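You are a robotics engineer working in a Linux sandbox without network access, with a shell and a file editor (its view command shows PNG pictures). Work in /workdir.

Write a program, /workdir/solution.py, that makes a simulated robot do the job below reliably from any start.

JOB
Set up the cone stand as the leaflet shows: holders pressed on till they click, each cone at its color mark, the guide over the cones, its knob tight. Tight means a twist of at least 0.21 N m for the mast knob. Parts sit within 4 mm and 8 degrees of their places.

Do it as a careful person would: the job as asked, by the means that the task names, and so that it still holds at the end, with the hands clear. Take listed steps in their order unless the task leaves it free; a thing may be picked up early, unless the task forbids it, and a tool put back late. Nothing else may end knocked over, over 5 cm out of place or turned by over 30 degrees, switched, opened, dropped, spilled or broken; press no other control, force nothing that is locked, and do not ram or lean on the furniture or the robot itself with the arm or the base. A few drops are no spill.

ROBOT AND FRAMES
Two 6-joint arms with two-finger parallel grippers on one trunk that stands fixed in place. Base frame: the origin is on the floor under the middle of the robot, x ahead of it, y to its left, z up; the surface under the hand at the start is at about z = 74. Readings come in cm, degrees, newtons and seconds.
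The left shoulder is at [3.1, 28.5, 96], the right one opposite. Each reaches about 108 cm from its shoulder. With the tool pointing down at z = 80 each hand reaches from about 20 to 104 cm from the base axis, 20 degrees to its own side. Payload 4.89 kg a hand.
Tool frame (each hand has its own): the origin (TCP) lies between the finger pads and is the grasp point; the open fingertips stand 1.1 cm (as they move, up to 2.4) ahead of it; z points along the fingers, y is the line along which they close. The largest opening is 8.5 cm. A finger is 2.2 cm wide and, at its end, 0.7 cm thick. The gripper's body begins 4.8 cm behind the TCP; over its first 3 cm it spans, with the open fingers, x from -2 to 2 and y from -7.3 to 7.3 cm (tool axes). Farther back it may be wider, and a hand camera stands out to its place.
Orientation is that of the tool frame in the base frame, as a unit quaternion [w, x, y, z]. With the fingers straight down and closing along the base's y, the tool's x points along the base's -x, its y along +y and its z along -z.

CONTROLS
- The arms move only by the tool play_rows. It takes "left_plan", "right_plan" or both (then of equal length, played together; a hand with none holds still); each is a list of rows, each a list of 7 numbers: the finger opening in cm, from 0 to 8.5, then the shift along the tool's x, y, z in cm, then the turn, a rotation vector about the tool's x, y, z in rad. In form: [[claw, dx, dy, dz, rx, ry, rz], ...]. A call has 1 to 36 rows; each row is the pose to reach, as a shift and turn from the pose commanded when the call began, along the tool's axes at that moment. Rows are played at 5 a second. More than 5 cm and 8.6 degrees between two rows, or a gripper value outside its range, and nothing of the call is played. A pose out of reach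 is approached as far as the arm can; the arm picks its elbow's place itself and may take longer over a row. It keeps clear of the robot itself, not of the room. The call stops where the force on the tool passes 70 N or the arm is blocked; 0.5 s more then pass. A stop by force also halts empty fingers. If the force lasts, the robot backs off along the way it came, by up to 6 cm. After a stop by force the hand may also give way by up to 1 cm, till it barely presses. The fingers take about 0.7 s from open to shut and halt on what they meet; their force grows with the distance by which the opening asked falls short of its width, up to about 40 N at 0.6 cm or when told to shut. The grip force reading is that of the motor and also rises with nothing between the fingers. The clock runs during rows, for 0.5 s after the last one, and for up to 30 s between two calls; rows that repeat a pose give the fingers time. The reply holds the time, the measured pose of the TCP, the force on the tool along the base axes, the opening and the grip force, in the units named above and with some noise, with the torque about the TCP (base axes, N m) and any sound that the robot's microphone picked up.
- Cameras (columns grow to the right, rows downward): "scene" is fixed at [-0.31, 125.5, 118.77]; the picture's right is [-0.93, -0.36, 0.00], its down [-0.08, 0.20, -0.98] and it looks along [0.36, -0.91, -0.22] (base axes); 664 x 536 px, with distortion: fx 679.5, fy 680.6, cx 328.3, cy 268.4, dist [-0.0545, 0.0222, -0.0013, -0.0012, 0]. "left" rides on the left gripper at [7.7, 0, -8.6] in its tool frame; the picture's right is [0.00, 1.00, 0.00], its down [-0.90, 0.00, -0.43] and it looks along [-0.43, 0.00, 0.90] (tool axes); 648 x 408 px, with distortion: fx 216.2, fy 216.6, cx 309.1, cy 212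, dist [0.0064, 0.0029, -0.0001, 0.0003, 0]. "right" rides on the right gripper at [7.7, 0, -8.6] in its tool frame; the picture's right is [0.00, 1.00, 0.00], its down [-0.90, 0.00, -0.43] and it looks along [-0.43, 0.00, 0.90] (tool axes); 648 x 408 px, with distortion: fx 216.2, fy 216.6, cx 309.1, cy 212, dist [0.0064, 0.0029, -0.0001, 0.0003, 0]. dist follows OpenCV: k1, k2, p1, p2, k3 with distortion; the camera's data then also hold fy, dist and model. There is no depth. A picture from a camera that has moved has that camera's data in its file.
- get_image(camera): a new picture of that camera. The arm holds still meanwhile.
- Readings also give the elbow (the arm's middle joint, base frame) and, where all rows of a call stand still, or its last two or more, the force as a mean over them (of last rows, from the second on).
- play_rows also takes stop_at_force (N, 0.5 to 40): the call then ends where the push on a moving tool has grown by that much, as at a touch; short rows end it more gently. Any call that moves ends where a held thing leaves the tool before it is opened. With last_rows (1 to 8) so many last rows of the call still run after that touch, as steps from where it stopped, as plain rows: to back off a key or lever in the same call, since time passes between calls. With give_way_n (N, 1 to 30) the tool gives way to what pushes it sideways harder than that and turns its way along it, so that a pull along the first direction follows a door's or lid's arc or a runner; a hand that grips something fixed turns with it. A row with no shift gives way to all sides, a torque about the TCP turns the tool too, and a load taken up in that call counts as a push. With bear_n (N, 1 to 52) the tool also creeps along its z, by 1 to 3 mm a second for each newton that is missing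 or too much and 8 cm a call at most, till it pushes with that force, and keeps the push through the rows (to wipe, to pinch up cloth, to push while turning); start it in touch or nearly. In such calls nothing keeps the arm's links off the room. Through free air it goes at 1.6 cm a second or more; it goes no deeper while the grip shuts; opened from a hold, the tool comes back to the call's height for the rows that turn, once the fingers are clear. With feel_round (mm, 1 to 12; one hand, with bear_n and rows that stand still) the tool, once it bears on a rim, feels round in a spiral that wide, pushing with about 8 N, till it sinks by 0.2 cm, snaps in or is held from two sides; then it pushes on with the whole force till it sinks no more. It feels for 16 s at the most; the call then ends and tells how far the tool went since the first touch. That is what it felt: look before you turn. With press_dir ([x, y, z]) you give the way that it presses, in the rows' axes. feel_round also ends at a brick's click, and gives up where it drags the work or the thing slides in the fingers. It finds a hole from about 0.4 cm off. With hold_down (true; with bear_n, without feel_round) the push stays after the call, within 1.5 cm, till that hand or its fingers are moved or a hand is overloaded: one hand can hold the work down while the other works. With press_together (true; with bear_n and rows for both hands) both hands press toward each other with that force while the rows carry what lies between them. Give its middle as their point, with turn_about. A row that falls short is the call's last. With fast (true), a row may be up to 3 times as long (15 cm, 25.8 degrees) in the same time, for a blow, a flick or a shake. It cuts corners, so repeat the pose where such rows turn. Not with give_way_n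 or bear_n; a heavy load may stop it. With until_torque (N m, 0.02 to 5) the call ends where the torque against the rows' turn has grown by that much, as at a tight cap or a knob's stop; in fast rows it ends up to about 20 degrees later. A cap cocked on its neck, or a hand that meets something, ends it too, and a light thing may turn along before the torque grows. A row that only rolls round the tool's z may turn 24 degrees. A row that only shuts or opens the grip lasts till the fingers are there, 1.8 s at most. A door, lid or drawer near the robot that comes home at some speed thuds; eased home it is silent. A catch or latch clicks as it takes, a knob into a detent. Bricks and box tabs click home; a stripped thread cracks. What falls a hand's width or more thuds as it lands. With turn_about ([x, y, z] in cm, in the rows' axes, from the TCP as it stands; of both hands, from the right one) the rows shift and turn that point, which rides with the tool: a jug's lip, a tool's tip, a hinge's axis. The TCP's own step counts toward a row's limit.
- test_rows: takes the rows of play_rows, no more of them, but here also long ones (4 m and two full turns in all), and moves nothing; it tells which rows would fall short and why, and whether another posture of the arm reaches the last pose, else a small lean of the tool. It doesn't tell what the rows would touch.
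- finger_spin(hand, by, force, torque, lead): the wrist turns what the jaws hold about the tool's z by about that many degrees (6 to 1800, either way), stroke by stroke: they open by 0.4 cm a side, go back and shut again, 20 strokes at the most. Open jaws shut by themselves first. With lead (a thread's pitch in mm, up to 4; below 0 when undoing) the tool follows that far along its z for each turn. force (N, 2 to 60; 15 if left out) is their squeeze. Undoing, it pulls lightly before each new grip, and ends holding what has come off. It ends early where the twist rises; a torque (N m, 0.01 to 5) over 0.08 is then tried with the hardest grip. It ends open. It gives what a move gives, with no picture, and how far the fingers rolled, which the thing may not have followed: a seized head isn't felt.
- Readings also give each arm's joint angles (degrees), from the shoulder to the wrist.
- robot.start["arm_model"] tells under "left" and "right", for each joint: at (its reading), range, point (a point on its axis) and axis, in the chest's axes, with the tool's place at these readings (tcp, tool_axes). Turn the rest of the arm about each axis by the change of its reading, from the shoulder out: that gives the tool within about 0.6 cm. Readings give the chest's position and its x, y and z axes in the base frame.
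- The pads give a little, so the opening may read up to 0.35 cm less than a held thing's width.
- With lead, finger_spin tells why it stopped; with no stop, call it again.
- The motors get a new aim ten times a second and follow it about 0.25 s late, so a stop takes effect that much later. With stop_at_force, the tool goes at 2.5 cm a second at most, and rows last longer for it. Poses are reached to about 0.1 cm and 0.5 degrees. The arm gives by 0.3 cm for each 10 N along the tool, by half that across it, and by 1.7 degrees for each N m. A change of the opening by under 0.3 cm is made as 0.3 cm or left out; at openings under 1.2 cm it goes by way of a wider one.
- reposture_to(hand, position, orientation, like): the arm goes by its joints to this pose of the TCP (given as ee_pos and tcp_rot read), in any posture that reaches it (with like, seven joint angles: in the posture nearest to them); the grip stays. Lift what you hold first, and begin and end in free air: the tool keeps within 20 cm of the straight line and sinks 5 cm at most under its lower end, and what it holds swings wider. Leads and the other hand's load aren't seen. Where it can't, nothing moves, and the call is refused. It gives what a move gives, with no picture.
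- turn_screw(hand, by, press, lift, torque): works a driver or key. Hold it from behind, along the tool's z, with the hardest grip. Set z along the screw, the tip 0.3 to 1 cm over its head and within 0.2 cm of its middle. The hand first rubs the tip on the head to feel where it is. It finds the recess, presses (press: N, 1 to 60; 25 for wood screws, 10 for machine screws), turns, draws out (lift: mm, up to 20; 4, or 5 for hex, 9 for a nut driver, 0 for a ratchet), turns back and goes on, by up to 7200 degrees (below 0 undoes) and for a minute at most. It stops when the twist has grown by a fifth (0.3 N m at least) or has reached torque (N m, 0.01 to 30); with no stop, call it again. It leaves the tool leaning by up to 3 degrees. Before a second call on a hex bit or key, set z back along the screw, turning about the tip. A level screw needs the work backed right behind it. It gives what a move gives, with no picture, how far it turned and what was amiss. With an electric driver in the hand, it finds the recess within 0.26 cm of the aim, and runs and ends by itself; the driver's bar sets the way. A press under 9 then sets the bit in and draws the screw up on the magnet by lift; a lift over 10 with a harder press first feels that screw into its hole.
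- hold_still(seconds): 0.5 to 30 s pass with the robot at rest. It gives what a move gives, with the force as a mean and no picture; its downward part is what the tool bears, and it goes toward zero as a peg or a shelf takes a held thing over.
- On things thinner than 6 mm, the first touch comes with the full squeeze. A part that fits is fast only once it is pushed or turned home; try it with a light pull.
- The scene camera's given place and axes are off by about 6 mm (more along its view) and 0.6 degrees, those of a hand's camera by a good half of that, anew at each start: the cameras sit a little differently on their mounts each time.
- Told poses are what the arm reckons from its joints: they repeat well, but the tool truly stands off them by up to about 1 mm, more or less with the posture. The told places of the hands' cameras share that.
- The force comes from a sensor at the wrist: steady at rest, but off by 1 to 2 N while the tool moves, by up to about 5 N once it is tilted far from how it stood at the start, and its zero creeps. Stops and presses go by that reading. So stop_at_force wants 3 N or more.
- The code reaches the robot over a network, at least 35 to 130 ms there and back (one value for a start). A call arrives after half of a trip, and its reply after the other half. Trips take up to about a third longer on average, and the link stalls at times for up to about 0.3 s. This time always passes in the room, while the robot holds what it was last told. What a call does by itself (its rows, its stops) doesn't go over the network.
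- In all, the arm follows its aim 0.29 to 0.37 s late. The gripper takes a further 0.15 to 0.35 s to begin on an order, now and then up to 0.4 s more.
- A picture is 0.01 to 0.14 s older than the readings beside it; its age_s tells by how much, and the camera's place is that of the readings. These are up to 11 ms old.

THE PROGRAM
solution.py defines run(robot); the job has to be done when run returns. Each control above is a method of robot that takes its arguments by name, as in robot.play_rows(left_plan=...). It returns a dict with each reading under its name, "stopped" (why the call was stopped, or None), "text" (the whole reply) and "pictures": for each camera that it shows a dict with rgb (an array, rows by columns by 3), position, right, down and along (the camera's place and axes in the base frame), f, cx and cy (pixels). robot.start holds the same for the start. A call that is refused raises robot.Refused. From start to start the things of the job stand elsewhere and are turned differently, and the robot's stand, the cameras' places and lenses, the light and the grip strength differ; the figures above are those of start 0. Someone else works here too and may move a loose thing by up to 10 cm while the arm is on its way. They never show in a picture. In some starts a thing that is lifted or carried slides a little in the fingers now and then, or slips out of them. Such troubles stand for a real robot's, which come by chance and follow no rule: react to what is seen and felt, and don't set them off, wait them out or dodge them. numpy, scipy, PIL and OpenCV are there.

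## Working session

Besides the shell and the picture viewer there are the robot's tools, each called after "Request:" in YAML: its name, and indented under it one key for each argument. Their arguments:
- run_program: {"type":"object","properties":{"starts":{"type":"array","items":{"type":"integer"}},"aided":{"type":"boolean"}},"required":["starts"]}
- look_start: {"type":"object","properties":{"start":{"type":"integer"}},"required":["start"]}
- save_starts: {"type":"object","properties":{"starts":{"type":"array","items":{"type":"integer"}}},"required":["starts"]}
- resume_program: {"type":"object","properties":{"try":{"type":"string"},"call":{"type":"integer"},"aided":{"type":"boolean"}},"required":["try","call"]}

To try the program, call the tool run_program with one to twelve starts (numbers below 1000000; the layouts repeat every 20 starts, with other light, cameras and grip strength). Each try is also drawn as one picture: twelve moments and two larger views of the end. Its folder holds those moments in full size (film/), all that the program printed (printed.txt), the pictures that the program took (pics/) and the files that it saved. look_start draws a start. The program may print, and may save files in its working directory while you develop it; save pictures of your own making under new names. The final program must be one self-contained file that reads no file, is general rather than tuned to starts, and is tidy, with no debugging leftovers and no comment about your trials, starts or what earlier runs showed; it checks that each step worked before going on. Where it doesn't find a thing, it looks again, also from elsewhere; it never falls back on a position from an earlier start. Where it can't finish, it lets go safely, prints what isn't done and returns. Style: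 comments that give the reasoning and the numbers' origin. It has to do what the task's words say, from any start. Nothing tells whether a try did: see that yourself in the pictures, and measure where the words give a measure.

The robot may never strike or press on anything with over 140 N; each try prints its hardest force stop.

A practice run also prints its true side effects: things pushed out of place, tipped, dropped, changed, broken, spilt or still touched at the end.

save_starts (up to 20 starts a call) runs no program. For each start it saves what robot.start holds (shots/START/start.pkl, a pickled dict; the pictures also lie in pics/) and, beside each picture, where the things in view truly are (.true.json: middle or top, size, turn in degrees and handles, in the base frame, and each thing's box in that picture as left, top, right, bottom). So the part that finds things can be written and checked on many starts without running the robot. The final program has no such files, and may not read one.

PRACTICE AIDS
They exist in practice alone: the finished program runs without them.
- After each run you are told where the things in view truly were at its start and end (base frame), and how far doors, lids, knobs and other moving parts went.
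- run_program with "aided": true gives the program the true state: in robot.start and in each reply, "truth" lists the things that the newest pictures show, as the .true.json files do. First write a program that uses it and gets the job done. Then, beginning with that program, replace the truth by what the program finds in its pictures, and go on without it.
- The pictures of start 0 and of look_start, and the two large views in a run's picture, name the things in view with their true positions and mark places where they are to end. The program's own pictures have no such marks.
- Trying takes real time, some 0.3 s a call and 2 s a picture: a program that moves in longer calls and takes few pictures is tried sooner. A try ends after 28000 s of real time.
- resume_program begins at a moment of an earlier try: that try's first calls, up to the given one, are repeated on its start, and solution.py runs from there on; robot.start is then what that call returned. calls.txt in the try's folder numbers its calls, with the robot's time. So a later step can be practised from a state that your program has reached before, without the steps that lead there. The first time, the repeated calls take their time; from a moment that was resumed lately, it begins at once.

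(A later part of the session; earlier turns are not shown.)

```bash
cd /workdir/dev; cat p5_scene.py
```

```text
# ---------------------------------------------------------------- what is where

@dataclass(eq=False)
class Kind:
    name: str
    shape: Shape
    top: float             # its height
    period: int = 0        # the turn after which it looks and fits the same; 0 for round parts
    rest: float = 0.0      # how far over the board it is laid out
    blocks: Shape = None   # the wooden blocks that it is laid out in or on
    lying: tuple = (90,)   # its tilts when it lies on its side and, if it takes two grips to right it, on its back
    spines: tuple = ()     # long straight edges, by their ends
    bore: tuple = ()       # where only a hole tells top from foot: its height, and a radius within and one outside it
    tips: float = 0.0      # how far over its foot the fingertips go
    width: float = 0.0     # its width between the fingers there
    spare: tuple = ()      # (pose, width) of other places to grip it, once it has fallen
    clear: float = 0.0     # how far over its seat it is free of what it goes on
    mouth: float = 0.0     # how far over its seat it stops if it misses
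    push: float = 0.0      # N that bring it home
    aloft: Shape = None    # its shape in the air, where that differs

    @cached_property
    def turns(self):
        return [Pose(R=turn(Z, a)) for a in range(0, 360, self.period or 15)]

    @cached_property
    def holds(self):
        """(cost, tool in the part's frame, width) for each way in which the open hand fits round it."""
        # The pads meet the part's axis 1.1 behind their tips, whose lowest corner stays at self.tips.
        places = [(0, Pose(Z * (self.tips + 1.1 * np.abs(tool_axes(0, lean)[2]).sum())), self.width, lean) for lean in range(-100, 101, 10)]
        for at, width in self.spare:   # a round part that is gripped by its faces is the same from every side
            step = 15 if at.tilt < 45 else 30 if self.period else 360
            places += [(1, at, width, lean) for lean in range(-180, 180, step)]
        holds = []
        for cost, at, width, lean in places:
            for yaw in (0, 180) if self.period == 360 or at.tilt > 45 else (0,):   # else one of its like turns does that
                tool, balls = at @ Pose(R=tool_axes(yaw, lean)) @ Pose(Z * (1.1 - fingertip(width))), hand_balls(width + 2)
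                if not cost or (self.shape.gap(tool @ balls[:, :3]) > balls[:, 3]).all():
                    holds.append((cost, tool, width))
        return holds

    def lowered(self, R, height=0.0):
        """The pose with these axes in which its middle is over the origin and its lowest point that high."""
        return Pose(-R[:, 2] * (1, 1, 0) * self.top / 2 + Z * (height - (self.shape.hull @ R[2]).min()), R)

    def resting(self, tilt, bearing, height=0.0):
        """The same with its top tilted towards the bearing."""
        return self.lowered(turn(Z, bearing) @ turn(Y, tilt), height)


BASE = Kind("base", base_shape(), PIN_TOP, 360)
# A holder slides down its pin with up to 14 N and clicks at about 25 N; the other fits are loose.
HOLDER = Kind("holder", holder_shape(), HOLDER_TOP, lying=(105,), tips=1.3, width=3.2, spare=[(Pose(0.4 * Z), 4.8), (Pose(2.25 * Z, turn(X, 90)), HOLDER_TOP)],
              clear=6.0, mouth=6.0, push=28, aloft=holder_shape(aloft=True))
CONE = Kind("cone", cone_shape(), CONE_TOP, lying=(95,), tips=7.7, width=4.25, spare=[(Pose(5.5 * Z), 4.95)],
            clear=5.6, mouth=5.5, push=8)
UPRIGHT_BLOCK = block_shape(0, 2.4, square(3.4))
GUIDE_BLOCKS = block_shape(-GUIDE_REST, 0, rectangle(-1.6, 1.6, -2, 2), rectangle(-7.6, -5.2, 7.1, 8.1), rectangle(-7.6, -5.2, -8.1, -7.1))
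MAST = Kind("mast", mast_shape(), MAST_TOP, 90, 0, UPRIGHT_BLOCK, spines=[[(0.89, 0.89, z) for z in (0, MAST_TOP)]], bore=(MAST_TOP, 0.25, 0.75), tips=10.7, width=1.8,
            spare=[(Pose(z * Z), 1.8) for z in (2, 4.5, 7, 9.5)], clear=3.0, mouth=3.0, push=20)
ROD = Kind("rod", rod_shape(), ROD_TOP, 90, 0, UPRIGHT_BLOCK, lying=(86.5,), spines=[[(0.59, 0.59, z) for z in (0, ROD_SHOULDER)]], tips=12.45, width=1.2,
           spare=[(Pose(z * Z), 1.2) for z in (2, 4.5, 7, 9.5)], clear=3.0, mouth=3.0, push=20)
GUIDE = Kind("guide", guide_shape(), HUB_TOP, 360, GUIDE_REST, GUIDE_BLOCKS, lying=(-90, -170),
             spines=[[(x - SOCKET_X, y, z) for y in (-12.8, 12.8)] for x in (-0.8, 0.8) for z in (0, BAR_TOP)], tips=0.3, width=2.8,
             spare=[(Pose(1.1 * Z), 2.8)] + [(Pose((-SOCKET_X, y, 0.6), R), width) for y in (-11, -7, -3, 3, 7, 11)
                                             for R, width in ((turn(Z, 90), 1.6), (turn(X, 90), BAR_TOP))],
             clear=3.4, mouth=2.1, push=8)
KNOB = Kind("knob", knob_shape(), KNOB_TOP, bore=(0, 0.08, 0.65), tips=0.35, width=2.95,
            spare=[(Pose(0.8 * Z), 2.95), (Pose(0.9 * Z, turn(X, 90)), KNOB_TOP)], clear=1.2, mouth=1.2)
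KIT = {BASE: 1, GUIDE: 1, CONE: 4, MAST: 1, ROD: 1, HOLDER: 4, KNOB: 1}   # large before small: they hide things
BOARD, LEAFLET = board_shape(), leaflet_shape()
# Agreement: right fits mostly reach 0.6 to 0.9, wrong ones stay under 0.55 and bare board under 0.3.
SURE, GOOD, FAIR, FAINT = 0.7, 0.6, 0.45, 0.33
ROUGHLY = (1, 1, 0.5, 10, 10, 10)   # cm and degrees by which a guess at a fallen part may be off


class Part:
    """A part of the kit. It rides with its carrier: the hand that holds it, or the part that it is set on."""

    def __init__(self, kind):
        self.kind, self.carrier, self.local = kind, None, Pose()
        self.lost = True     # it has to be looked for
        self.colour = None
        self.trust = 0.0     # the evidence so far that its top is where its pose says
        self.home = None     # where it was last picked up
        self.seat = None     # while it is, or may be, on the stand: its place on its carrier, without the play

    @property
    def pose(self):
        return self.carrier.pose @ self.local if self.carrier else self.local

    @property
    def middle(self):
        return self.pose @ (0, 0, self.kind.top / 2)

    @property
    def mounted(self):
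        return isinstance(self.carrier, Part)

    @property
    def squared(self):
        """The pose to grip it by: a fallen square bar that lies on an edge is rolled onto a face by the pads."""
        pose = self.pose
        roll = wrap(np.degrees(np.arctan2(pose.R[2, 1], pose.R[2, 0])), 90)
        return pose @ Pose(R=turn(Z, roll)) if self.kind.period == 90 and 45 < pose.tilt < 135 else pose

    def put(self, pose, carrier=None):
        self.carrier, self.local, self.lost = carrier, carrier.pose.inv() @ pose if carrier else pose, False

    def lose(self):
        self.put(self.pose)
        self.lost = True

    def stack(self):
        """Itself and the parts that it rests on."""
        return [self] + (self.carrier.stack() if self.mounted else [])


def find_board(views):
    """The board's pose from its green mat, or None: first by the green area, then by the mat's edges."""
    grid = np.stack(np.meshgrid(np.arange(15.0, 110), np.arange(-85.0, 86), [74 + BOARD_THICK], indexing="ij"), -1)[:, :, 0]
    votes = np.zeros(grid.shape[:2], np.float32)
    for view in views:
        green, light = (view.rgb[..., 1] + 3) / (view.rgb[..., 0] + 3), view.rgb.sum(2)
        green /= np.median(green[light >= np.percentile(light, 80)])   # the pale table tells the colour cast
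        seen = view.shows(grid.reshape(-1, 3)).reshape(votes.shape)
        votes += seen * np.where(view.sample(view.project(grid), green) > 1.25, 1, -0.5)
    share = cv2.blur(votes, tuple(int(2 * half) - 1 for half in BOARD_HALF[::-1]), borderType=cv2.BORDER_CONSTANT)
    middle = grid[np.unravel_index(share.argmax(), share.shape)]
    ways = [Pose(R=turn(Z, a)) for a in np.arange(-12, 12.1, 1.5)]
    pose = fit(BOARD, Belief(next(search(BOARD, ways, middle, (2, 2), views)), (1, 1, 0.05, 0.05, 0.05, 1)), views)
    return pose if share.max() > 0.2 and agreement(BOARD, pose, views) > 0.2 else None


def resting_ways(kind, doubt):
    """Poses in which a part may rest: as laid out (doubt 0), or in ever rarer ways (1 and 2)."""
    if kind.period == 360:   # flat things: askew, or slid off their blocks
        return [[kind.resting(0, a, kind.rest) for a in (-3, 0, 3)],
                [kind.resting(0, a, z) for a in range(-45, 46, 3) for z in {0, kind.rest}], []][doubt]
    if kind.period:          # off their feet, these are found by their long edges
        return [Pose(R=turn(Z, a)) for a in range(0, kind.period, 30)]
    step = 9 if kind.top > 10 else 15   # so that its ends are never more than half a cm off
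    side = kind.lying[0]
    tilts = [[0], [side, 180], [*np.arange(side - step, 4, -step), *np.arange(side + step, 176, step)]][doubt]
    return [kind.resting(tilt, a) for tilt in tilts for a in (range(0, 360, step) if tilt % 180 else [0])]


def colour_at(points, views, screens, unseen=None):
    """The typical logarithms of red, green and blue at the points; the median leaves out glare and print."""
    seen = np.vstack([view.sample(view.project(points)[None])[0][view.shows(points, screens)] for view in views])
    return np.log(np.median(seen, 0) + 5) if len(seen) else unseen


def best(scored):
    return max(scored, key=lambda item: item[0], default=(0, None))


def gap(points, things):
    """How far each point lies outside all the (shape, pose) things."""
    return np.min([shape.gap(pose.inv() @ points) for shape, pose in things] + [np.full(len(points), 99)], 0)


class Scene:
    """The board, the parts and what must not be touched."""

    def __init__(self, board):
        self.board = board
        self.parts = [Part(kind) for kind, count in KIT.items() for _ in range(count)]
        self.blocks = {}   # (shape, pose) by kind
        self.mirages = []  # (kind, place) where a closer look didn't bear out what had been seen
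        table = block_shape(-80, -BOARD_THICK, square(200))
        basket = block_shape(0, 13, rectangle(18, 60, 26, 80))   # the corner of the table with the basket of cloth
        # Till the leaflet is found, all the room in which it may lean back behind the board counts as taken.
        wall = block_shape(0, 30, rectangle(0, 30, -32, 32)), board @ Pose((17, 0, -BOARD_THICK), turn(Y, 27))
        self.room = [(BOARD, board), (table, board), (basket, board), wall]

    def all(self, kind):
        return [part for part in self.parts if part.kind is kind]

    def one(self, kind):
        return self.all(kind)[0]

    def loose(self, kind):
        return [part for part in self.all(kind) if not part.carrier]

    def known(self, but=None):
        """The parts whose places are known, but for one and what rides on it."""
        return [part for part in self.parts if not any(under.lost or under is but for under in part.stack())]

    def screens(self, but=None):
        """(shape, pose) of all on the board that may hide or hinder something."""
        return [(part.kind.shape, part.pose) for part in self.known(but)] + list(self.blocks.values())

    def ceiling(self, always=False):
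        """The TCP's height that clears the tallest loose part, and on the stand what is lost (or always), wherever they are."""
        tops = [part.pose.p[2] + part.kind.top for part in self.parts if part.seat and (always or part not in self.known())]
        return max(tops + [self.board.p[2] + ROD_TOP]) + 4.5

    def clearance(self, hand, tools, opening, part=None, grip=None):
        """The least gaps to the room and to all but part, of the hand at these poses, with part at grip if given."""
        balls = hand_balls(opening)
        if grip:
            balls = np.vstack([balls, np.pad(grip @ part.kind.shape.hull, ((0, 0), (0, 1)))])
        points = np.vstack([np.vstack([tool @ balls[:, :3], hand.forearm(tool)]) for tool in tools])
        radii = np.tile(np.append(balls[:, 3], FOREARM_RADII), len(tools))
        return tuple((gap(points, things) - radii).min() for things in (self.room, self.screens(part)))

    def solids(self, kind, but=None):
        """All that a part of that kind can rest on; the mast and the rod go into their blocks."""
        own = self.blocks.get(kind) if kind in (MAST, ROD) else None
        return [thing for thing in self.room + self.screens(but) if thing is not own]

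    def ground(self, points, kind, but=None):
        """The height of what lies under the points, looking down from below the mounted guide."""
        starts, rays = np.c_[points[:, :2], np.full(len(points), self.board.p[2] + 20)], np.tile(-30 * Z, (len(points), 1))
        shares = [shape.entry(pose.inv() @ starts, rays @ pose.R) for shape, pose in self.solids(kind, but)]
        return starts[:, 2] - 30 * np.min(shares, 0) + 0.015

    def settler(self, kind, middle, half, propped):
        """A function that lowers a part onto what lies round the middle; for use with search."""
        cell, corner = 0.25, middle[:2] - half - 12
        cells = np.moveaxis(np.mgrid[:2 * (half[0] + 12) / cell, :2 * (half[1] + 12) / cell], 0, -1)
        heights = self.ground(corner + cell * cells.reshape(-1, 2), kind).reshape(cells.shape[:2])
        heights = minimum_filter(heights, 3)   # so that a part which lies against another isn't lifted onto it

        def index(xy):
            return np.round(xy[..., :2] / cell).astype(int) @ (heights.shape[1], 1)

        def settle(way, places):
            centre, axis = way @ (0, 0, kind.top / 2), np.cross(Z, way.up)
            rocked = [(way @ kind.shape.hull - centre) @ turn(axis, a).T + centre for a in ((0, -8, 8) if propped else (0,))]
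            lower = (points[points[:, 2] < centre[2] + 1] for points in rocked)
            z = [(heights.take(index(places - (*corner, 0))[..., None] + index(points), mode="clip") - points[:, 2]).max(-1)
                 for points in lower]
            return np.where(z[0] <= np.min(z, 0), z[0], np.nan)   # it is propped only where rocking won't lower it
        return settle

    def could_rest(self, kind, pose, but=None):
        """Whether a part would touch something there, and share room with nothing."""
        others = self.solids(kind, but)
        touches = gap(pose @ kind.shape.hull, others).min() < 0.6 + kind.rest
        points = pose @ np.vstack([kind.shape.hull, np.outer((0.25, 0.5, 0.75), Z * kind.top)])
        hollow = HOLDER.shape if kind is CONE else None   # a cone may have dropped over a holder
        return touches and gap(points, [thing for thing in others if thing[0] is not hollow]).min() > -0.5

    def find_leaflet(self, views):
        """Knowing its true place frees the strip of table behind the board, where a fallen part may lie."""
        ways = [Pose((0, 0, -BOARD_THICK), turn(Z, a) @ turn(Y, 27)) for a in range(-16, 17, 2)]
        guesses = search(LEAFLET, ways, self.board @ (24, 0, 0), (5, 14), views)
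        guesses = (pose for pose in guesses if (self.board.inv() @ pose.p)[0] > BOARD_HALF[0] + 2)   # not the board's rim
        poses = [fit(LEAFLET, Belief(pose, (1, 1, 0.05, 0.05, 1, 2)), views) for pose in itertools.islice(guesses, 3)]
        score, pose = best([(agreement(LEAFLET, pose, views), pose) for pose in poses])
        print("   leaflet", round(score, 2), pose and (self.board.inv() @ pose.p, round(pose.yaw)))  # DEV
        if score > GOOD:
            self.room[-1] = LEAFLET, pose

    def with_riders(self, part):
        """The part's kind, with all that rides on it joined to the shape."""
        stack = [other for other in self.parts if part in other.stack()]
        if len(stack) == 1:
            return part.kind
        shape = Shape()
        for other in stack:
            shape.join(other.kind.shape, part.pose.inv() @ other.pose)
        return replace(part.kind, shape=shape)

    def shows(self, part, views):
        """Whether the pictures would show enough of the part, if it is where it was."""
        screens = [(other.kind.shape, other.pose) for other in self.known() if other is not part]
        return sum(view.shows(view.edges(part.kind.shape, part.pose)[:, :3], screens).sum() for view in views) >= ENOUGH

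    def refine(self, kind, guess, views, but=None):
        """(agreement, pose) of a loose part. One view tells only its place on the board; several tell a tilt too."""
        play = 0.5 if kind in (MAST, ROD) else 0.05   # these two stand loosely in their blocks
        screens, guesses, fits = self.screens(but), [guess], []
        if len(views) > 1:
            pose = fit(kind.shape, Belief(guess, ROUGHLY, pivot=Z * kind.top / 2), views, screens)
            fits.append((agreement(kind.shape, pose, views, screens) - 0.06, pose))   # level, unless clearly not
            heights = self.ground(pose @ kind.shape.hull[kind.shape.hull[:, 2] < 0.01], kind, but)
            height = heights[np.abs(heights - pose.p[2]).argmin()]
            guesses = [Pose((*pose.p[:2], height), turn(Z, pose.yaw))] if pose.tilt < 40 and abs(height - pose.p[2]) < 2 else []
        for guess in guesses:
            pose = fit(kind.shape, Belief(guess, (1, 1, 0.02, play, play, 4)), views, screens)
            fits.append((agreement(kind.shape, pose, views, screens), pose))
        return best(fits)

    def verify(self, kind, guesses, views, count, but=None):
        """(agreement, pose) of those of the first few guesses that look like a part of that kind and could rest so."""
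        guesses = (pose for pose in guesses if self.could_rest(kind, pose, but))
        found = [self.refine(kind, guess, views, but) for guess in itertools.islice(guesses, count)]
        return [(score - 0.2 * sum(kind is seen and flat(pose.p - place) < 1.5 for seen, place in self.mirages), pose)
                for score, pose in found if score > FAINT and self.could_rest(kind, pose, but)]

    def guesses(self, kind, doubt, middle, half, views):
        """Poses within half of the middle in which a part may have come to rest, likeliest first."""
        def unexplained(points):
            near = (np.abs(points - middle)[:, :2] < np.add(half, 8)).all(1) & (points[:, 2] < self.ceiling())
            return near & (gap(points, self.room + self.screens()) > 0.35)

        if kind.spines and doubt and len(views) > 1:
            edges = itertools.islice(straight_edges(views, unexplained), *((0, 12) if doubt == 1 else (12, 40)))
            return search_along(kind.shape, kind.spines, edges, views, self.screens())
        ways = [Pose(R=self.board.R) @ way for way in resting_ways(kind, doubt)]
        settle = self.settler(kind, middle, half, doubt == 2) if kind.period < 360 else None
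        return search(kind.shape, ways, np.append(middle[:2], self.board.p[2]), half, views, self.screens(), settle) if ways else ()

    def take_stock(self, kinds, regions, doubts=3, enough=SURE):
        """Looks for the lost parts of these kinds; a region is (middle, half, views). Tells whether all were found.

        A fit is accepted at once if it is sure, or agrees enough in the usual way of resting; else only
        after the rarer ways have given no better one. The base has faint edges, and nothing looks like it.
        """
        found = {kind: [] for kind in kinds}
        for doubt, kind in itertools.product(range(doubts + 1), kinds):
            lost = [part for part in self.all(kind) if part.lost]
            for region in regions if lost and doubt < doubts else ():
                whole, views = self.with_riders(lost[0]), region[2]
                poses = self.verify(whole, self.guesses(whole, doubt, *region), views, 2 * len(lost) + 3 + 4 * doubt)
                found[kind] += [(score, pose, views) for score, pose in poses]
            for score, pose, views in sorted(found[kind], key=lambda item: -item[0]):
                least = FAIR if doubt == doubts else 0.5 if kind is BASE else SURE if doubt else enough
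                if lost and score > least and self.could_rest(kind, pose):
                    print("   stock", kind.name, doubt, round(score, 2), pose.p, round(pose.yaw), round(pose.tilt), np.round([item[0] for item in found[kind]], 2), views[-1].no)  # DEV
                    self.place(lost.pop(), pose, views)
        return not any(part.lost for part in self.parts if part.kind in kinds)

    def place(self, part, pose, views):
        part.put(pose)
        part.seat, part.trust = None, 0.15 if pose.tilt < 5 and not part.home else 0.01   # the parts are laid out the right way up
        self.check_ends(part, views)
        if part.kind is CONE:
            flank = [turn(Z, a) @ (3.05 - 0.095 * z, 0, z) for a in range(0, 360, 20) for z in (4, 6, 8)]
            part.colour = colour_at(pose @ flank, views, self.screens(), part.colour)
        elif part.kind.blocks and part.kind not in self.blocks:
            self.blocks[part.kind] = part.kind.blocks, pose

    def track(self, part, views):
        """Measures a loose part at or near its last place; returns the agreement."""
        kind = self.with_riders(part)
        score, pose = self.refine(kind, part.pose, views, part)
        if score < GOOD:
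            guesses = search(kind.shape, [Pose(R=part.pose.R)], part.pose.p, (1.5, 1.5), views, self.screens(part))
            score, pose = best([(score, pose)] + [(other - 0.05, at) for other, at in self.verify(kind, guesses, views, 2, part)])
        print("   track", part.kind.name, round(score, 2), pose.p, round(pose.yaw, 1), round(pose.tilt, 1), views[-1].no)  # DEV
        if score > FAINT:
            part.put(pose)
            if not self.check_ends(part, views):
                part.put(self.refine(kind, part.pose, views, part)[1])
        return score

    def check_ends(self, part, views):
        """Turns the part's pose over once the pictures speak for that; tells whether it was the right way up."""
        kind, screens = part.kind, self.screens(part)
        other = part.pose @ Pose(Z * kind.top, turn(Y, 180))
        if kind is GUIDE:   # on its back its bar looks the same, but the hub no longer stands proud of it
            guesses = part.pose, part.pose @ Pose(Z * BAR_TOP, turn(X, 180))
            own, other = (fit(kind.shape, Belief(pose, ROUGHLY), views, screens, (12, 9, *REACHES)) for pose in guesses)
            part.trust += agreement(kind.shape, own, views, screens) - agreement(kind.shape, other, views, screens)
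            print("   ends guide", round(part.trust, 2), views[-1].no)  # DEV
        for view, z in itertools.product(views, (0, kind.top)) if kind.bore else ():
            height, *radii = kind.bore
            points = part.pose @ [turn(Z, a) @ (radius, 0, z) for radius in radii for a in range(0, 360, 90)]
            normal, ray = part.pose.up * (1 if z else -1), view.camera.p - points.mean(0)
            if unit(ray) @ normal > 0.35 and view.shows(points + 0.1 * normal, screens).all():
                within, outside = np.log(view.sample(view.project(points)[None])[0].mean(1) + 5).reshape(2, -1)
                # The logarithm of the brightness is 0.4 to 2 lower in a hole, and within 0.1 on a plain end.
                hole = np.clip(np.median(outside - within) - 0.25, -0.25, 0.25)
                part.trust += (hole if z == height else -hole) * (20 * ray @ normal / (ray @ ray)) ** 2
                print("   ends", z == height, round(np.median(outside - within), 2), round(part.trust, 2), view.no)  # DEV
        right = part.trust >= 0
        if not right:
            part.put(other)
            part.trust = -part.trust
        return right

    def miss(self, part):
        """Notes that a loose part isn't where it seemed to be."""
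        self.mirages.append((part.kind, part.pose.p))
        part.lose()
```

```bash
cd /workdir/dev; sed -n 1,380p p6_job.py
```

```text
# ---------------------------------------------------------------- moving the hands and the parts

HOVER = 0.4 * Z   # a part may be let go this far over the board, if the fingertips touch first


def slant(tool):
    """The cost of a hand that doesn't point straight down; near level, or with one finger under the other, it won't do."""
    tilt = 180 - tool.tilt
    return tilt / 50 + (tilt / 70) ** 2 if tilt < 73 and abs(tool.R[2, 1]) < 0.75 else np.inf


class Workplace:
    """Both hands over the board: getting about, looking, picking up and setting down."""

    def __init__(self, robot):
        self.hands = [Hand(robot, "left"), Hand(robot, "right")]
        self.scene = None
        self.marks = None   # the colours of the base's four marks
        self.failed = []    # tool poses at which a grip didn't work out

    def held(self, hand):
        return next((part for part in self.scene.parts if part.carrier is hand), None)

    def nearest_hand(self, point):
        return min(self.hands, key=lambda hand: flat(point - hand.shoulder))

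    # ------------------------------------------------------------ getting about

    def park(self, hand):
        """Beside the board's near corner, out of the other hand's way."""
        goal = Pose((42, 45 * hand.outward, 108), DOWN)
        if np.linalg.norm(hand.pose.p - goal.p) > 2:
            self.travel(hand, goal, alone=False)

    def way_out(self, hand, tool, opening, part=None, grip=None):
        """The pose from which the hand can rise freely: the tool's own, unless the guide or a cone is over it."""
        def gap_along(tools):
            return min(self.scene.clearance(hand, tools, opening, part, grip))

        aside = [3 * Z + turn(Z, a) @ X * distance for distance in (5, 10) for a in range(0, 360, 45)]
        now = gap_along([tool])
        enough = min(2 * now, now, 0.5) - 0.1   # a part that stands in a hole has a gap below zero
        for out in (tool.shifted(shift) for shift in (0 * Z, -5 * tool.up, -10 * tool.up, -16 * tool.up, *aside)):
            above = out.shifted(Z * max(self.scene.board.p[2] + STAND_TOP + 3 - out.p[2], 0))
            if hand.reaches(out, stretch=0.995) and gap_along(line(tool, out, 1.5) + line(out, above, 2)) > enough:
                return out
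        return None

    def travel(self, hand, goal, alone=True):
        """Up, over and down, no higher than it takes to clear everything: what slips then hasn't far to fall."""
        for other in self.hands:
            if alone and other is not hand:
                self.park(other)
        part = self.held(hand)
        load = (hand.width, part, part.local) if part else (max(hand.width, hand.opening),)

        def over(pose, z):   # far out, the arm can't lift as high as near its shoulder
            raised = (pose.shifted(Z * rise) for rise in np.arange(z - pose.p[2], 0, -1.0))
            return next((tool for tool in raised if hand.reaches(tool, stretch=0.994)), pose)

        first = self.way_out(hand, hand.pose, *load) or hand.pose.shifted(-10 * hand.pose.up)
        last = self.way_out(hand, goal, *load)
        if not last:
            raise Trouble(f"no free way down for the {hand.side} hand")
        lowest = min(first.p[2], last.p[2])
        if flat(goal.p - hand.pose.p) > 3 and (not part or self.scene.one(BASE).lost):
            # An empty hand crosses above all, in case something has been moved into its way.
            lowest = self.scene.ceiling(always=True) + (part.kind.top if part else 0)
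        for z, pull in itertools.product(lowest + np.arange(0, 40.0), (0, 8, 16)):
            a, b = over(first, z), over(last, z)
            via = between(a, b, 0.5)
            stops = [a, via.shifted((-pull, 0, max(z - via.p[2], 0))), b] if pull else [a, b]
            tools = [a] + [tool for start, end in zip(stops, stops[1:]) for tool in line(start, end, 1.5)]
            if hand.reaches(*tools[1:], stretch=0.995) and min(self.scene.clearance(hand, tools, *load)) > 0.9:
                for stop in (first, *stops, last, goal):
                    if np.linalg.norm(stop.p - hand.pose.p) > 0.3 or stop is b:
                        hand.move(stop, 2.0 if part else 3.5)   # gently with a load
                return
        raise Trouble(f"no free way for the {hand.side} hand")

    def look_from(self, hand, place, yaw=0.0, lean=0.0):
        """A picture with the TCP at that place, or as near to it as the hand gets freely."""
        place = np.append(place[:2], max(place[2], self.scene.ceiling() - 1))
        for back, up in sorted(itertools.product(range(0, 30, 3), range(0, 24, 3)), key=sum):
            tool = Pose(place + back * unit((hand.shoulder - place) * (1, 1, 0)) + up * Z, tool_axes(yaw, lean))
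            if hand.reaches(tool) and min(self.scene.clearance(hand, [tool], 8.5)) > 2:
                self.travel(hand, tool)
                return hand.look()
        raise Trouble(f"no place for the {hand.side} hand to look from")

    def look_at(self, points, count):
        """Pictures that together tell most about where the points are: unhidden, from near and from all sides."""
        scene, middle = self.scene, points.mean(0)
        hand, options = self.nearest_hand(middle), []
        shifts = [0 * X] + [turn(Z, a) @ X * distance for distance in (9, 18) for a in range(0, 360, 45)]
        for shift, rise, yaw in itertools.product(shifts, (-1, 9), (0, 80, -80)):
            tool = Pose((*(middle + shift)[:2], scene.ceiling() + rise), tool_axes(yaw))
            if hand.reaches(tool) and min(scene.clearance(hand, [tool], 8.5)) > 2 and self.way_out(hand, tool, 8.5) is not None:
                view = hand.view_from(tool)
                rays = points - view.camera.p
                weight = view.shows(points, scene.screens() + scene.room) / np.sum(rays ** 2, 1)
                # A picture tells a point's place across its ray, the better the nearer it is.
                options.append((tool, weight[:, None, None] * (np.eye(3) - unit(rays)[:, None] * unit(rays)[..., None])))
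        if len(options) < count:
            return [self.look_from(hand, middle + 9 * y * Y) for y in (1, 0, -1)]
        known, tools = 2e-5 * np.eye(3), []
        for _ in range(count):
            tool, told = options.pop(np.argmax([np.cbrt(np.linalg.det(known + told)).sum() for _, told in options]))
            known, tools = known + told, tools + [tool]
        views = []
        for tool in sorted(tools, key=lambda tool: (round(heading(tool)), tool.p[1])):
            self.travel(hand, tool)
            views.append(hand.look())
        return views

    # ------------------------------------------------------------ finding the parts

    def survey(self):
        """Finds the board, calibrates both hand cameras on it and finds the parts."""
        for x, z in ((58, 110), (45, 115), (68, 115)):
            for hand in self.hands:
                hand.move(Pose((x, 24 * hand.outward, z), DOWN))
            board = find_board([hand.look() for hand in self.hands])
            if board:
                break
        else:
            raise Impasse("the board wasn't found")
        self.scene, regions, views = Scene(board), [], []
        for hand in self.hands:
            views.append(self.calibrate_camera(hand))
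            regions.append(self.look_over(hand, 0))
        self.scene.find_leaflet(views + [near for _, _, (near, _, _) in regions])
        if not self.scene.take_stock(KIT, regions, enough=GOOD):
            self.restock()

    def calibrate_camera(self, hand):
        """Finds the error of the camera's mount from the base and the guide, seen under rolls and tilts.

        Returns the first picture, which shows the middle of the board and what is behind it.
        """
        scene = self.scene
        parts = base, _ = scene.one(BASE), scene.one(GUIDE)
        before = None if base.lost else base.pose
        for attempt in range(4):
            for part in parts:
                part.lose()
            first = self.look_from(hand, scene.board @ (4, 5 * attempt * hand.outward, 28))
            if not scene.take_stock((BASE, GUIDE), [(scene.board.p, (20, 22), [first])], 2 if attempt else 1, GOOD):
                continue
            views = [self.look_from(hand, scene.board @ (x, 0, 19), yaw, lean)
                     for yaw, lean, x in ((0, -20, -1), (80, 0, -3), (0, 25, -6), (-80, 0, -3), (0, 0, -1))]
            things = [(part.kind.shape, Belief(part.pose, (1, 1, 0.3, 0.05, 0.05, 2))) for part in parts]
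            mount, poses = calibrate(views, things, hand.mount)
            scores = [agreement(part.kind.shape, pose, [view]) for part, pose in zip(parts, poses) for view in views]
            print("  ", hand.side, mount.p, np.degrees(rotvec(mount.R)), [p.p for p in poses], np.round(scores, 2))  # DEV
            if min(scores) > FAIR:   # else one of the two was moved between the pictures
                break
        else:
            raise Impasse("the base and the guide weren't both found")
        hand.mount = mount
        # The arms disagree by about 1 mm; the second one takes the first one's frame.
        if before and np.linalg.norm(poses[0].p - before.p) < 0.4:
            hand.bias = poses[0].p - before.p
            hand.pose = hand.pose.shifted(-hand.bias)
        for part, pose in zip(parts, poses):
            part.put(pose.shifted(-hand.bias))
        scene.board.p[2] = base.pose.p[2]
        scene.blocks[GUIDE] = GUIDE.blocks, parts[1].pose
        patch = np.array([(MARK_X + x, y, PLATE_TOP) for x in (-0.3, 0, 0.3) for y in (-1.5, -1.2, -0.9, 0.9, 1.2, 1.5)])
        self.marks = [colour_at(poses[0] @ (patch + y * Y), views, ()) for y in PIN_Y]
        first.camera = first.told.shifted(-hand.bias) @ mount
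        return first

    def look_over(self, hand, shift):
        """Three pictures of the hand's half of the board, as a region to search in."""
        board = self.scene.board
        views = [self.look_from(hand, board @ (x + shift, y * hand.outward, z))
                 for x, y, z in ((-3, 17, 25), (3, 29, 33), (-3, 40, 25))]
        return board @ (0, 24 * hand.outward, 0), (22 + abs(shift), 26 + abs(shift)), views

    def look_round(self, place):
        """Pictures of what lies round a place, as a region to search in."""
        points = place + np.array([(x, y, 0) for x in range(-12, 13, 3) for y in range(-12, 13, 3)])
        points[:, 2] = np.minimum(self.scene.ground(points, KNOB), self.scene.board.p[2] + PLATE_TOP) + 1
        return place, (16, 16), self.look_at(points, 4)

    def restock(self, place=None, kinds=KIT):
        """After a change: checks the loose parts round that place and looks for the lost ones, further and further."""
        scene = self.scene
        for shift in (0, 8, -8) if place is None else (None, 0, 8, -8):
            regions = [self.look_round(place)] if shift is None else [self.look_over(hand, shift) for hand in self.hands]
            for part in scene.known():
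                middle, half, views = min(regions, key=lambda region: flat(region[0] - part.middle))
                near = not part.carrier and (np.abs(part.middle - middle)[:2] < half).all()
                if near and scene.shows(part, views) and scene.track(part, views) < FAIR:
                    part.lose()
            if scene.take_stock(kinds, regions):
                return
        raise Impasse("not found: " + ", ".join(part.kind.name for part in scene.parts if part.lost))

    # ------------------------------------------------------------ choosing a grip

    def least_lift(self, hand, part, pose, tool, width):
        """How much higher than the grip asks the hand has to stay, to keep its fingertips off what lies below."""
        lift = 0.0
        while lift < 1.5:
            raised = tool.shifted(Z * lift)
            lack = 0.12 - min(min(self.scene.clearance(hand, [raised], width + more, part)) for more in (0, 1.2))
            if lack < 0.01:
                tips = pose.inv() @ raised @ [(0, 0, fingertip(width) - 0.5)]   # the pads' last half cm must hold it
                return lift if part.kind.shape.gap(tips)[0] < 0 else 0.0
            lift += max(lack, 0.15)
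        return 0.0

    def best_turn(self, hand, part, pose, tool_in_part, width, mounting=False, picking=False):
        """(cost, tool in the part's frame): the part's like turn that suits the hand best at that pose."""
        kind, scene, choice = part.kind, self.scene, (np.inf, None)
        rise, stretch = (kind.clear + 2, 0.975) if mounting else (4, 0.988)
        likes = [pose @ like @ tool_in_part for like in kind.turns]
        for cost, tool in sorted(((slant(tool) + abs(heading(tool)) / 200, tool) for tool in likes), key=lambda item: item[0]):
            if cost >= choice[0]:
                break
            if not hand.reaches(tool, stretch=stretch):
                continue
            if picking:
                lift = self.least_lift(hand, part, pose, tool, width)
                cost += lift + 1.5 * sum(flat(tool.p - old.p) < 1.5 and tool.R[:, 1] @ old.R[:, 1] > 0.9 for old in self.failed)
                tool = tool.shifted(Z * lift)
            tools = [tool, tool.shifted(Z * rise / 2), tool.shifted(Z * rise), tool.shifted(-4 * tool.up)]
            if mounting and kind is KNOB:   # it has to be turned as well
                tools += [pose @ Pose(R=turn(Z, a)) @ pose.inv() @ tool for a in (-45, 45)]
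            if hand.reaches(*tools, stretch=stretch):
                room, things = scene.clearance(hand, tools, width + 1.2, part)
                cost += max(1.2 - things, 0) + np.interp(max(hand.wrist(tool)[1] for tool in tools), (0.8, 0.95, 1), (0, 0.45, 1.6))
                free = cost < choice[0] and room > 0.05 and min(things, scene.clearance(hand, [tool], width, part)[1]) > 0.1
                if free and self.way_out(hand, tools[2], width + 1.2, part) and self.way_out(hand, tools[3], width + 1.2, part):
                    choice = cost, pose.inv() @ tool
        return choice

    def plan(self, part, start, goal, mounting=False):
        """(cost, hand, tool in the part's frame, width) of the best grip that is free at both poses of the part."""
        def least(hold):
            return hold[0] + sum(min(slant(pose @ like @ hold[1]) for like in part.kind.turns) for pose in (start, goal))

        choice = (np.inf, None, None, None)
        for bound, (extra, tool, width) in sorted(((least(hold), hold) for hold in part.kind.holds), key=lambda item: item[0]):
            for hand in self.hands if bound < choice[0] else ():
                cost, grip = self.best_turn(hand, part, start, tool, width, picking=True)
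                if cost < choice[0]:
                    cost += extra + 0.25 * (hand is not self.nearest_hand(start.p))
                    cost += self.best_turn(hand, part, goal, grip, width, mounting)[0]
                    choice = min(choice, (cost, hand, grip, width), key=lambda item: item[0])
        return choice

    def better_rest(self, part, seat, cost):
        """(plan, pose) to set a fallen part down on the way to its seat, or None.

        The mast and the rod are only laid elsewhere, if that is well under the cost of taking them there at once.
        The others are stood up; where no grip allows that, they are first laid where one does. As a last resort
        a part is lifted out as it lies, and left to settle in the open.
        """
        scene, kind = self.scene, part.kind
        others = scene.screens(part)
        spots = scene.board @ [(x, y, 0) for x in range(-6, 7, 3) for y in range(-33, 34, 3)]
        merit = np.minimum(gap(spots + 0.5 * Z, others), 12) - flat(spots - part.middle) / 10 - np.abs(spots[:, 0] - 58) / 10
        chosen = []
        for spot in spots[np.argsort(-merit)]:   # roomy, near and in easy reach
            if len(chosen) < 3 and all(flat(spot - other) > 8 for other in chosen):
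                chosen.append(spot)
        stages = [[] if kind in (MAST, ROD) else [kind.resting(0, a) for a in ((0, 80, -80) if kind is GUIDE else (0,))]]
        stages += [[kind.resting(tilt, a) for a in range(0, 360, 45)] for tilt in kind.lying]
        stages += [[kind.lowered(turn(Z, a) @ part.squared.R) for a in range(0, 360, 45)]] if cost == np.inf else []
        for (stage, ways), spot in itertools.product(enumerate(stages), chosen):
            options = []
            for pose in (way.shifted(spot) for way in ways):
                plan = self.plan(part, part.squared, pose.shifted(HOVER)) if gap(pose @ kind.shape.hull, others).min() > 1 else [np.inf]
                if plan[0] < np.inf and stage > len(kind.lying):
                    options.append((-plan[0], plan, pose))
                elif plan[0] < np.inf:
                    goals = [way.shifted(spot + HOVER) for way in stages[stage - 1]] if stage else []
                    then = min([self.plan(part, pose, goal)[0] + 3 for goal in goals] or [self.plan(part, pose, seat, True)[0]])
                    options += [(-plan[0] - 2 * then, plan, pose)] if then < cost - 1.5 else []
            if options:
                return best(options)[1:]
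        return None

    # ------------------------------------------------------------ picking up and setting down

    def confirm(self, part):
        """Looks whether a loose part is still in its place, as someone may have moved it; returns the pictures."""
        if part.pose.tilt > 5:
            views = self.look_at(part.middle + 1.1 * (part.pose @ part.kind.shape.hull - part.middle), 3)
        else:
            hand = self.nearest_hand(part.middle)
            views = [self.look_from(hand, part.pose @ (0, 0, part.kind.top + 11) + 7 * hand.outward * Y)]
        if self.scene.track(part, views) < (FAINT if len(views) > 1 else FAIR):
            self.scene.miss(part)
            raise Trouble("it isn't where it was")
        return views

    def pick(self, part, views, hand, tool, width):
        """Grips a loose part with the tool at that pose in its frame, looking again on the way."""
        scene, kind = self.scene, part.kind
        planned = part.squared @ tool
        print("   pick", kind.name, hand.side, "heading", round(heading(planned)), "lean", round(angle(tool.up, -Z)), "tool tilt", round(angle(planned.up, -Z)))  # DEV
        room, things = scene.clearance(hand, [planned, planned.shifted(-2 * planned.up)], width + 2, part)
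        hand.opening = width + (2.0 if room > 0.05 and things > 0.3 else 1.2)
        self.travel(hand, planned.shifted(-max(kind.top - kind.tips + 1.5, 4) * planned.up))
        for final in (False, True):
            views = [hand.look()] + ([] if final else views)
            scene.track(part, views)
            if scene.shows(part, views[:1]) and agreement(kind.shape, part.pose, views[:1], scene.screens(part)) < FAINT:
                scene.miss(part)
                raise Trouble("it was gone when the hand got there")
            tool = max((like @ tool for like in kind.turns), key=lambda tool: np.sum((part.squared @ tool).R * planned.R))
            grasp = part.squared @ tool
            if flat(grasp.p - planned.p) > 1.2 or angle(grasp.up, planned.up) > 8:
                raise Trouble("it lies otherwise than it seemed from afar")
            if not final:
                hand.move(grasp.shifted(grasp.up * ((hand.pose.p - grasp.p) @ grasp.up)))
                self.failed.append(grasp)
                hand.feel(grasp.p - hand.pose.p, 8)
                if np.linalg.norm(grasp.p - hand.pose.p) > 0.5:
                    raise Trouble("the fingers met something on their way round it")
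        if flat(grasp.p - hand.pose.p) > 0.12:
            hand.move(Pose((*grasp.p[:2], hand.pose.p[2]), grasp.R))
        hand.jaws(0)
        if abs(hand.width - width) > 0.45:
            raise Trouble(f"the fingers shut to {hand.width} cm, not to {width}")
        self.failed.pop()
        hand.gripped, part.home = hand.width, part.pose
        hand.look()  # DEV
        # The pads centre the part and turn it square to themselves.
        pad, square_on = tool @ (0, 0, fingertip(width) - 1.1), hand.pose.inv() @ part.squared
        R = swing(square_on.R @ tool.R[:, 1], Y) @ square_on.R
        part.put(hand.pose @ Pose((square_on @ pad) * (1, 0, 1) - R @ pad, R), hand)

    def check_grip(self, hand, part, view):
        """Measures the held part anew. It can slide along the pads and swing between them.

        One picture tells distance poorly, so a slide is believed only where it agrees clearly better.
        """
        if not hand.holds():
            raise Trouble("it has left the fingers")
        shape, pad, fits = part.kind.aloft or part.kind.shape, part.local.inv() @ (0, 0, fingertip(hand.width) - 1.1), []
        for handicap, sigma, reaches in ((0, (0.02, 0.02, 0.02, 0.4, 0.1, 1), (3, 2, 1.5)),
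                                         (0.1, (0.2, 0.02, 0.5, 0.4, 4, 1), (16, 12, 10, 8, *REACHES))):
            pose = fit(shape, Belief(part.pose, sigma, hand.pose.R, pad), [view], reaches=reaches)
            fits.append((agreement(shape, pose, [view]) - handicap, pose))
            seen = hand.pose.inv() @ pose  # DEV
            print("   grip", part.kind.name, handicap, round(fits[-1][0] + handicap, 2), "pad", seen @ pad - part.local @ pad, "foot", seen.p - part.local.p, "rot", np.degrees(rotvec(seen.R @ part.local.R.T)), "w", hand.width, view.no)  # DEV
        part.put(best(fits)[1], hand)

    def let_go(self, hand, part):
        hand.jaws(hand.width + 1.2)
        hand.move(hand.pose.shifted(-max(part.kind.top - part.kind.tips + 2, 4) * hand.pose.up), 2)

    def set_down(self, hand, part, pose):
        """Lowers the held part to that pose by feel, and lets it go."""
        _, grip = self.best_turn(hand, part, pose.shifted(2 * HOVER), part.local.inv(), hand.width)
        self.travel(hand, (pose @ (grip or part.local.inv())).shifted(3.5 * Z))
        self.check_grip(hand, part, hand.look())
        hand.feel(-Z * ((part.pose @ part.kind.shape.hull)[:, 2].min() - (pose @ part.kind.shape.hull)[:, 2].min() + 2), 4)
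        part.put(part.pose)
        self.let_go(hand, part)

    def fetch(self, part, seat):
        """Grips a loose part so that it can be taken to its seat; returns the hand.

        A fallen part is first stood up, or laid down another way round, where that gives a better grip.
        """
        for _ in range(4):
            views = self.confirm(part)
            cost, *plan = self.plan(part, part.squared, seat, True)
            detour = (part.pose.tilt > 40 and part.kind not in (MAST, ROD) or cost > 9) and self.better_rest(part, seat, cost)
            print("   plan", round(cost, 2), detour and (detour[1].p, round(detour[1].tilt)))  # DEV
            if not detour:
                break
            (_, hand, *grip), pose = detour
            self.pick(part, views, hand, *grip)
```

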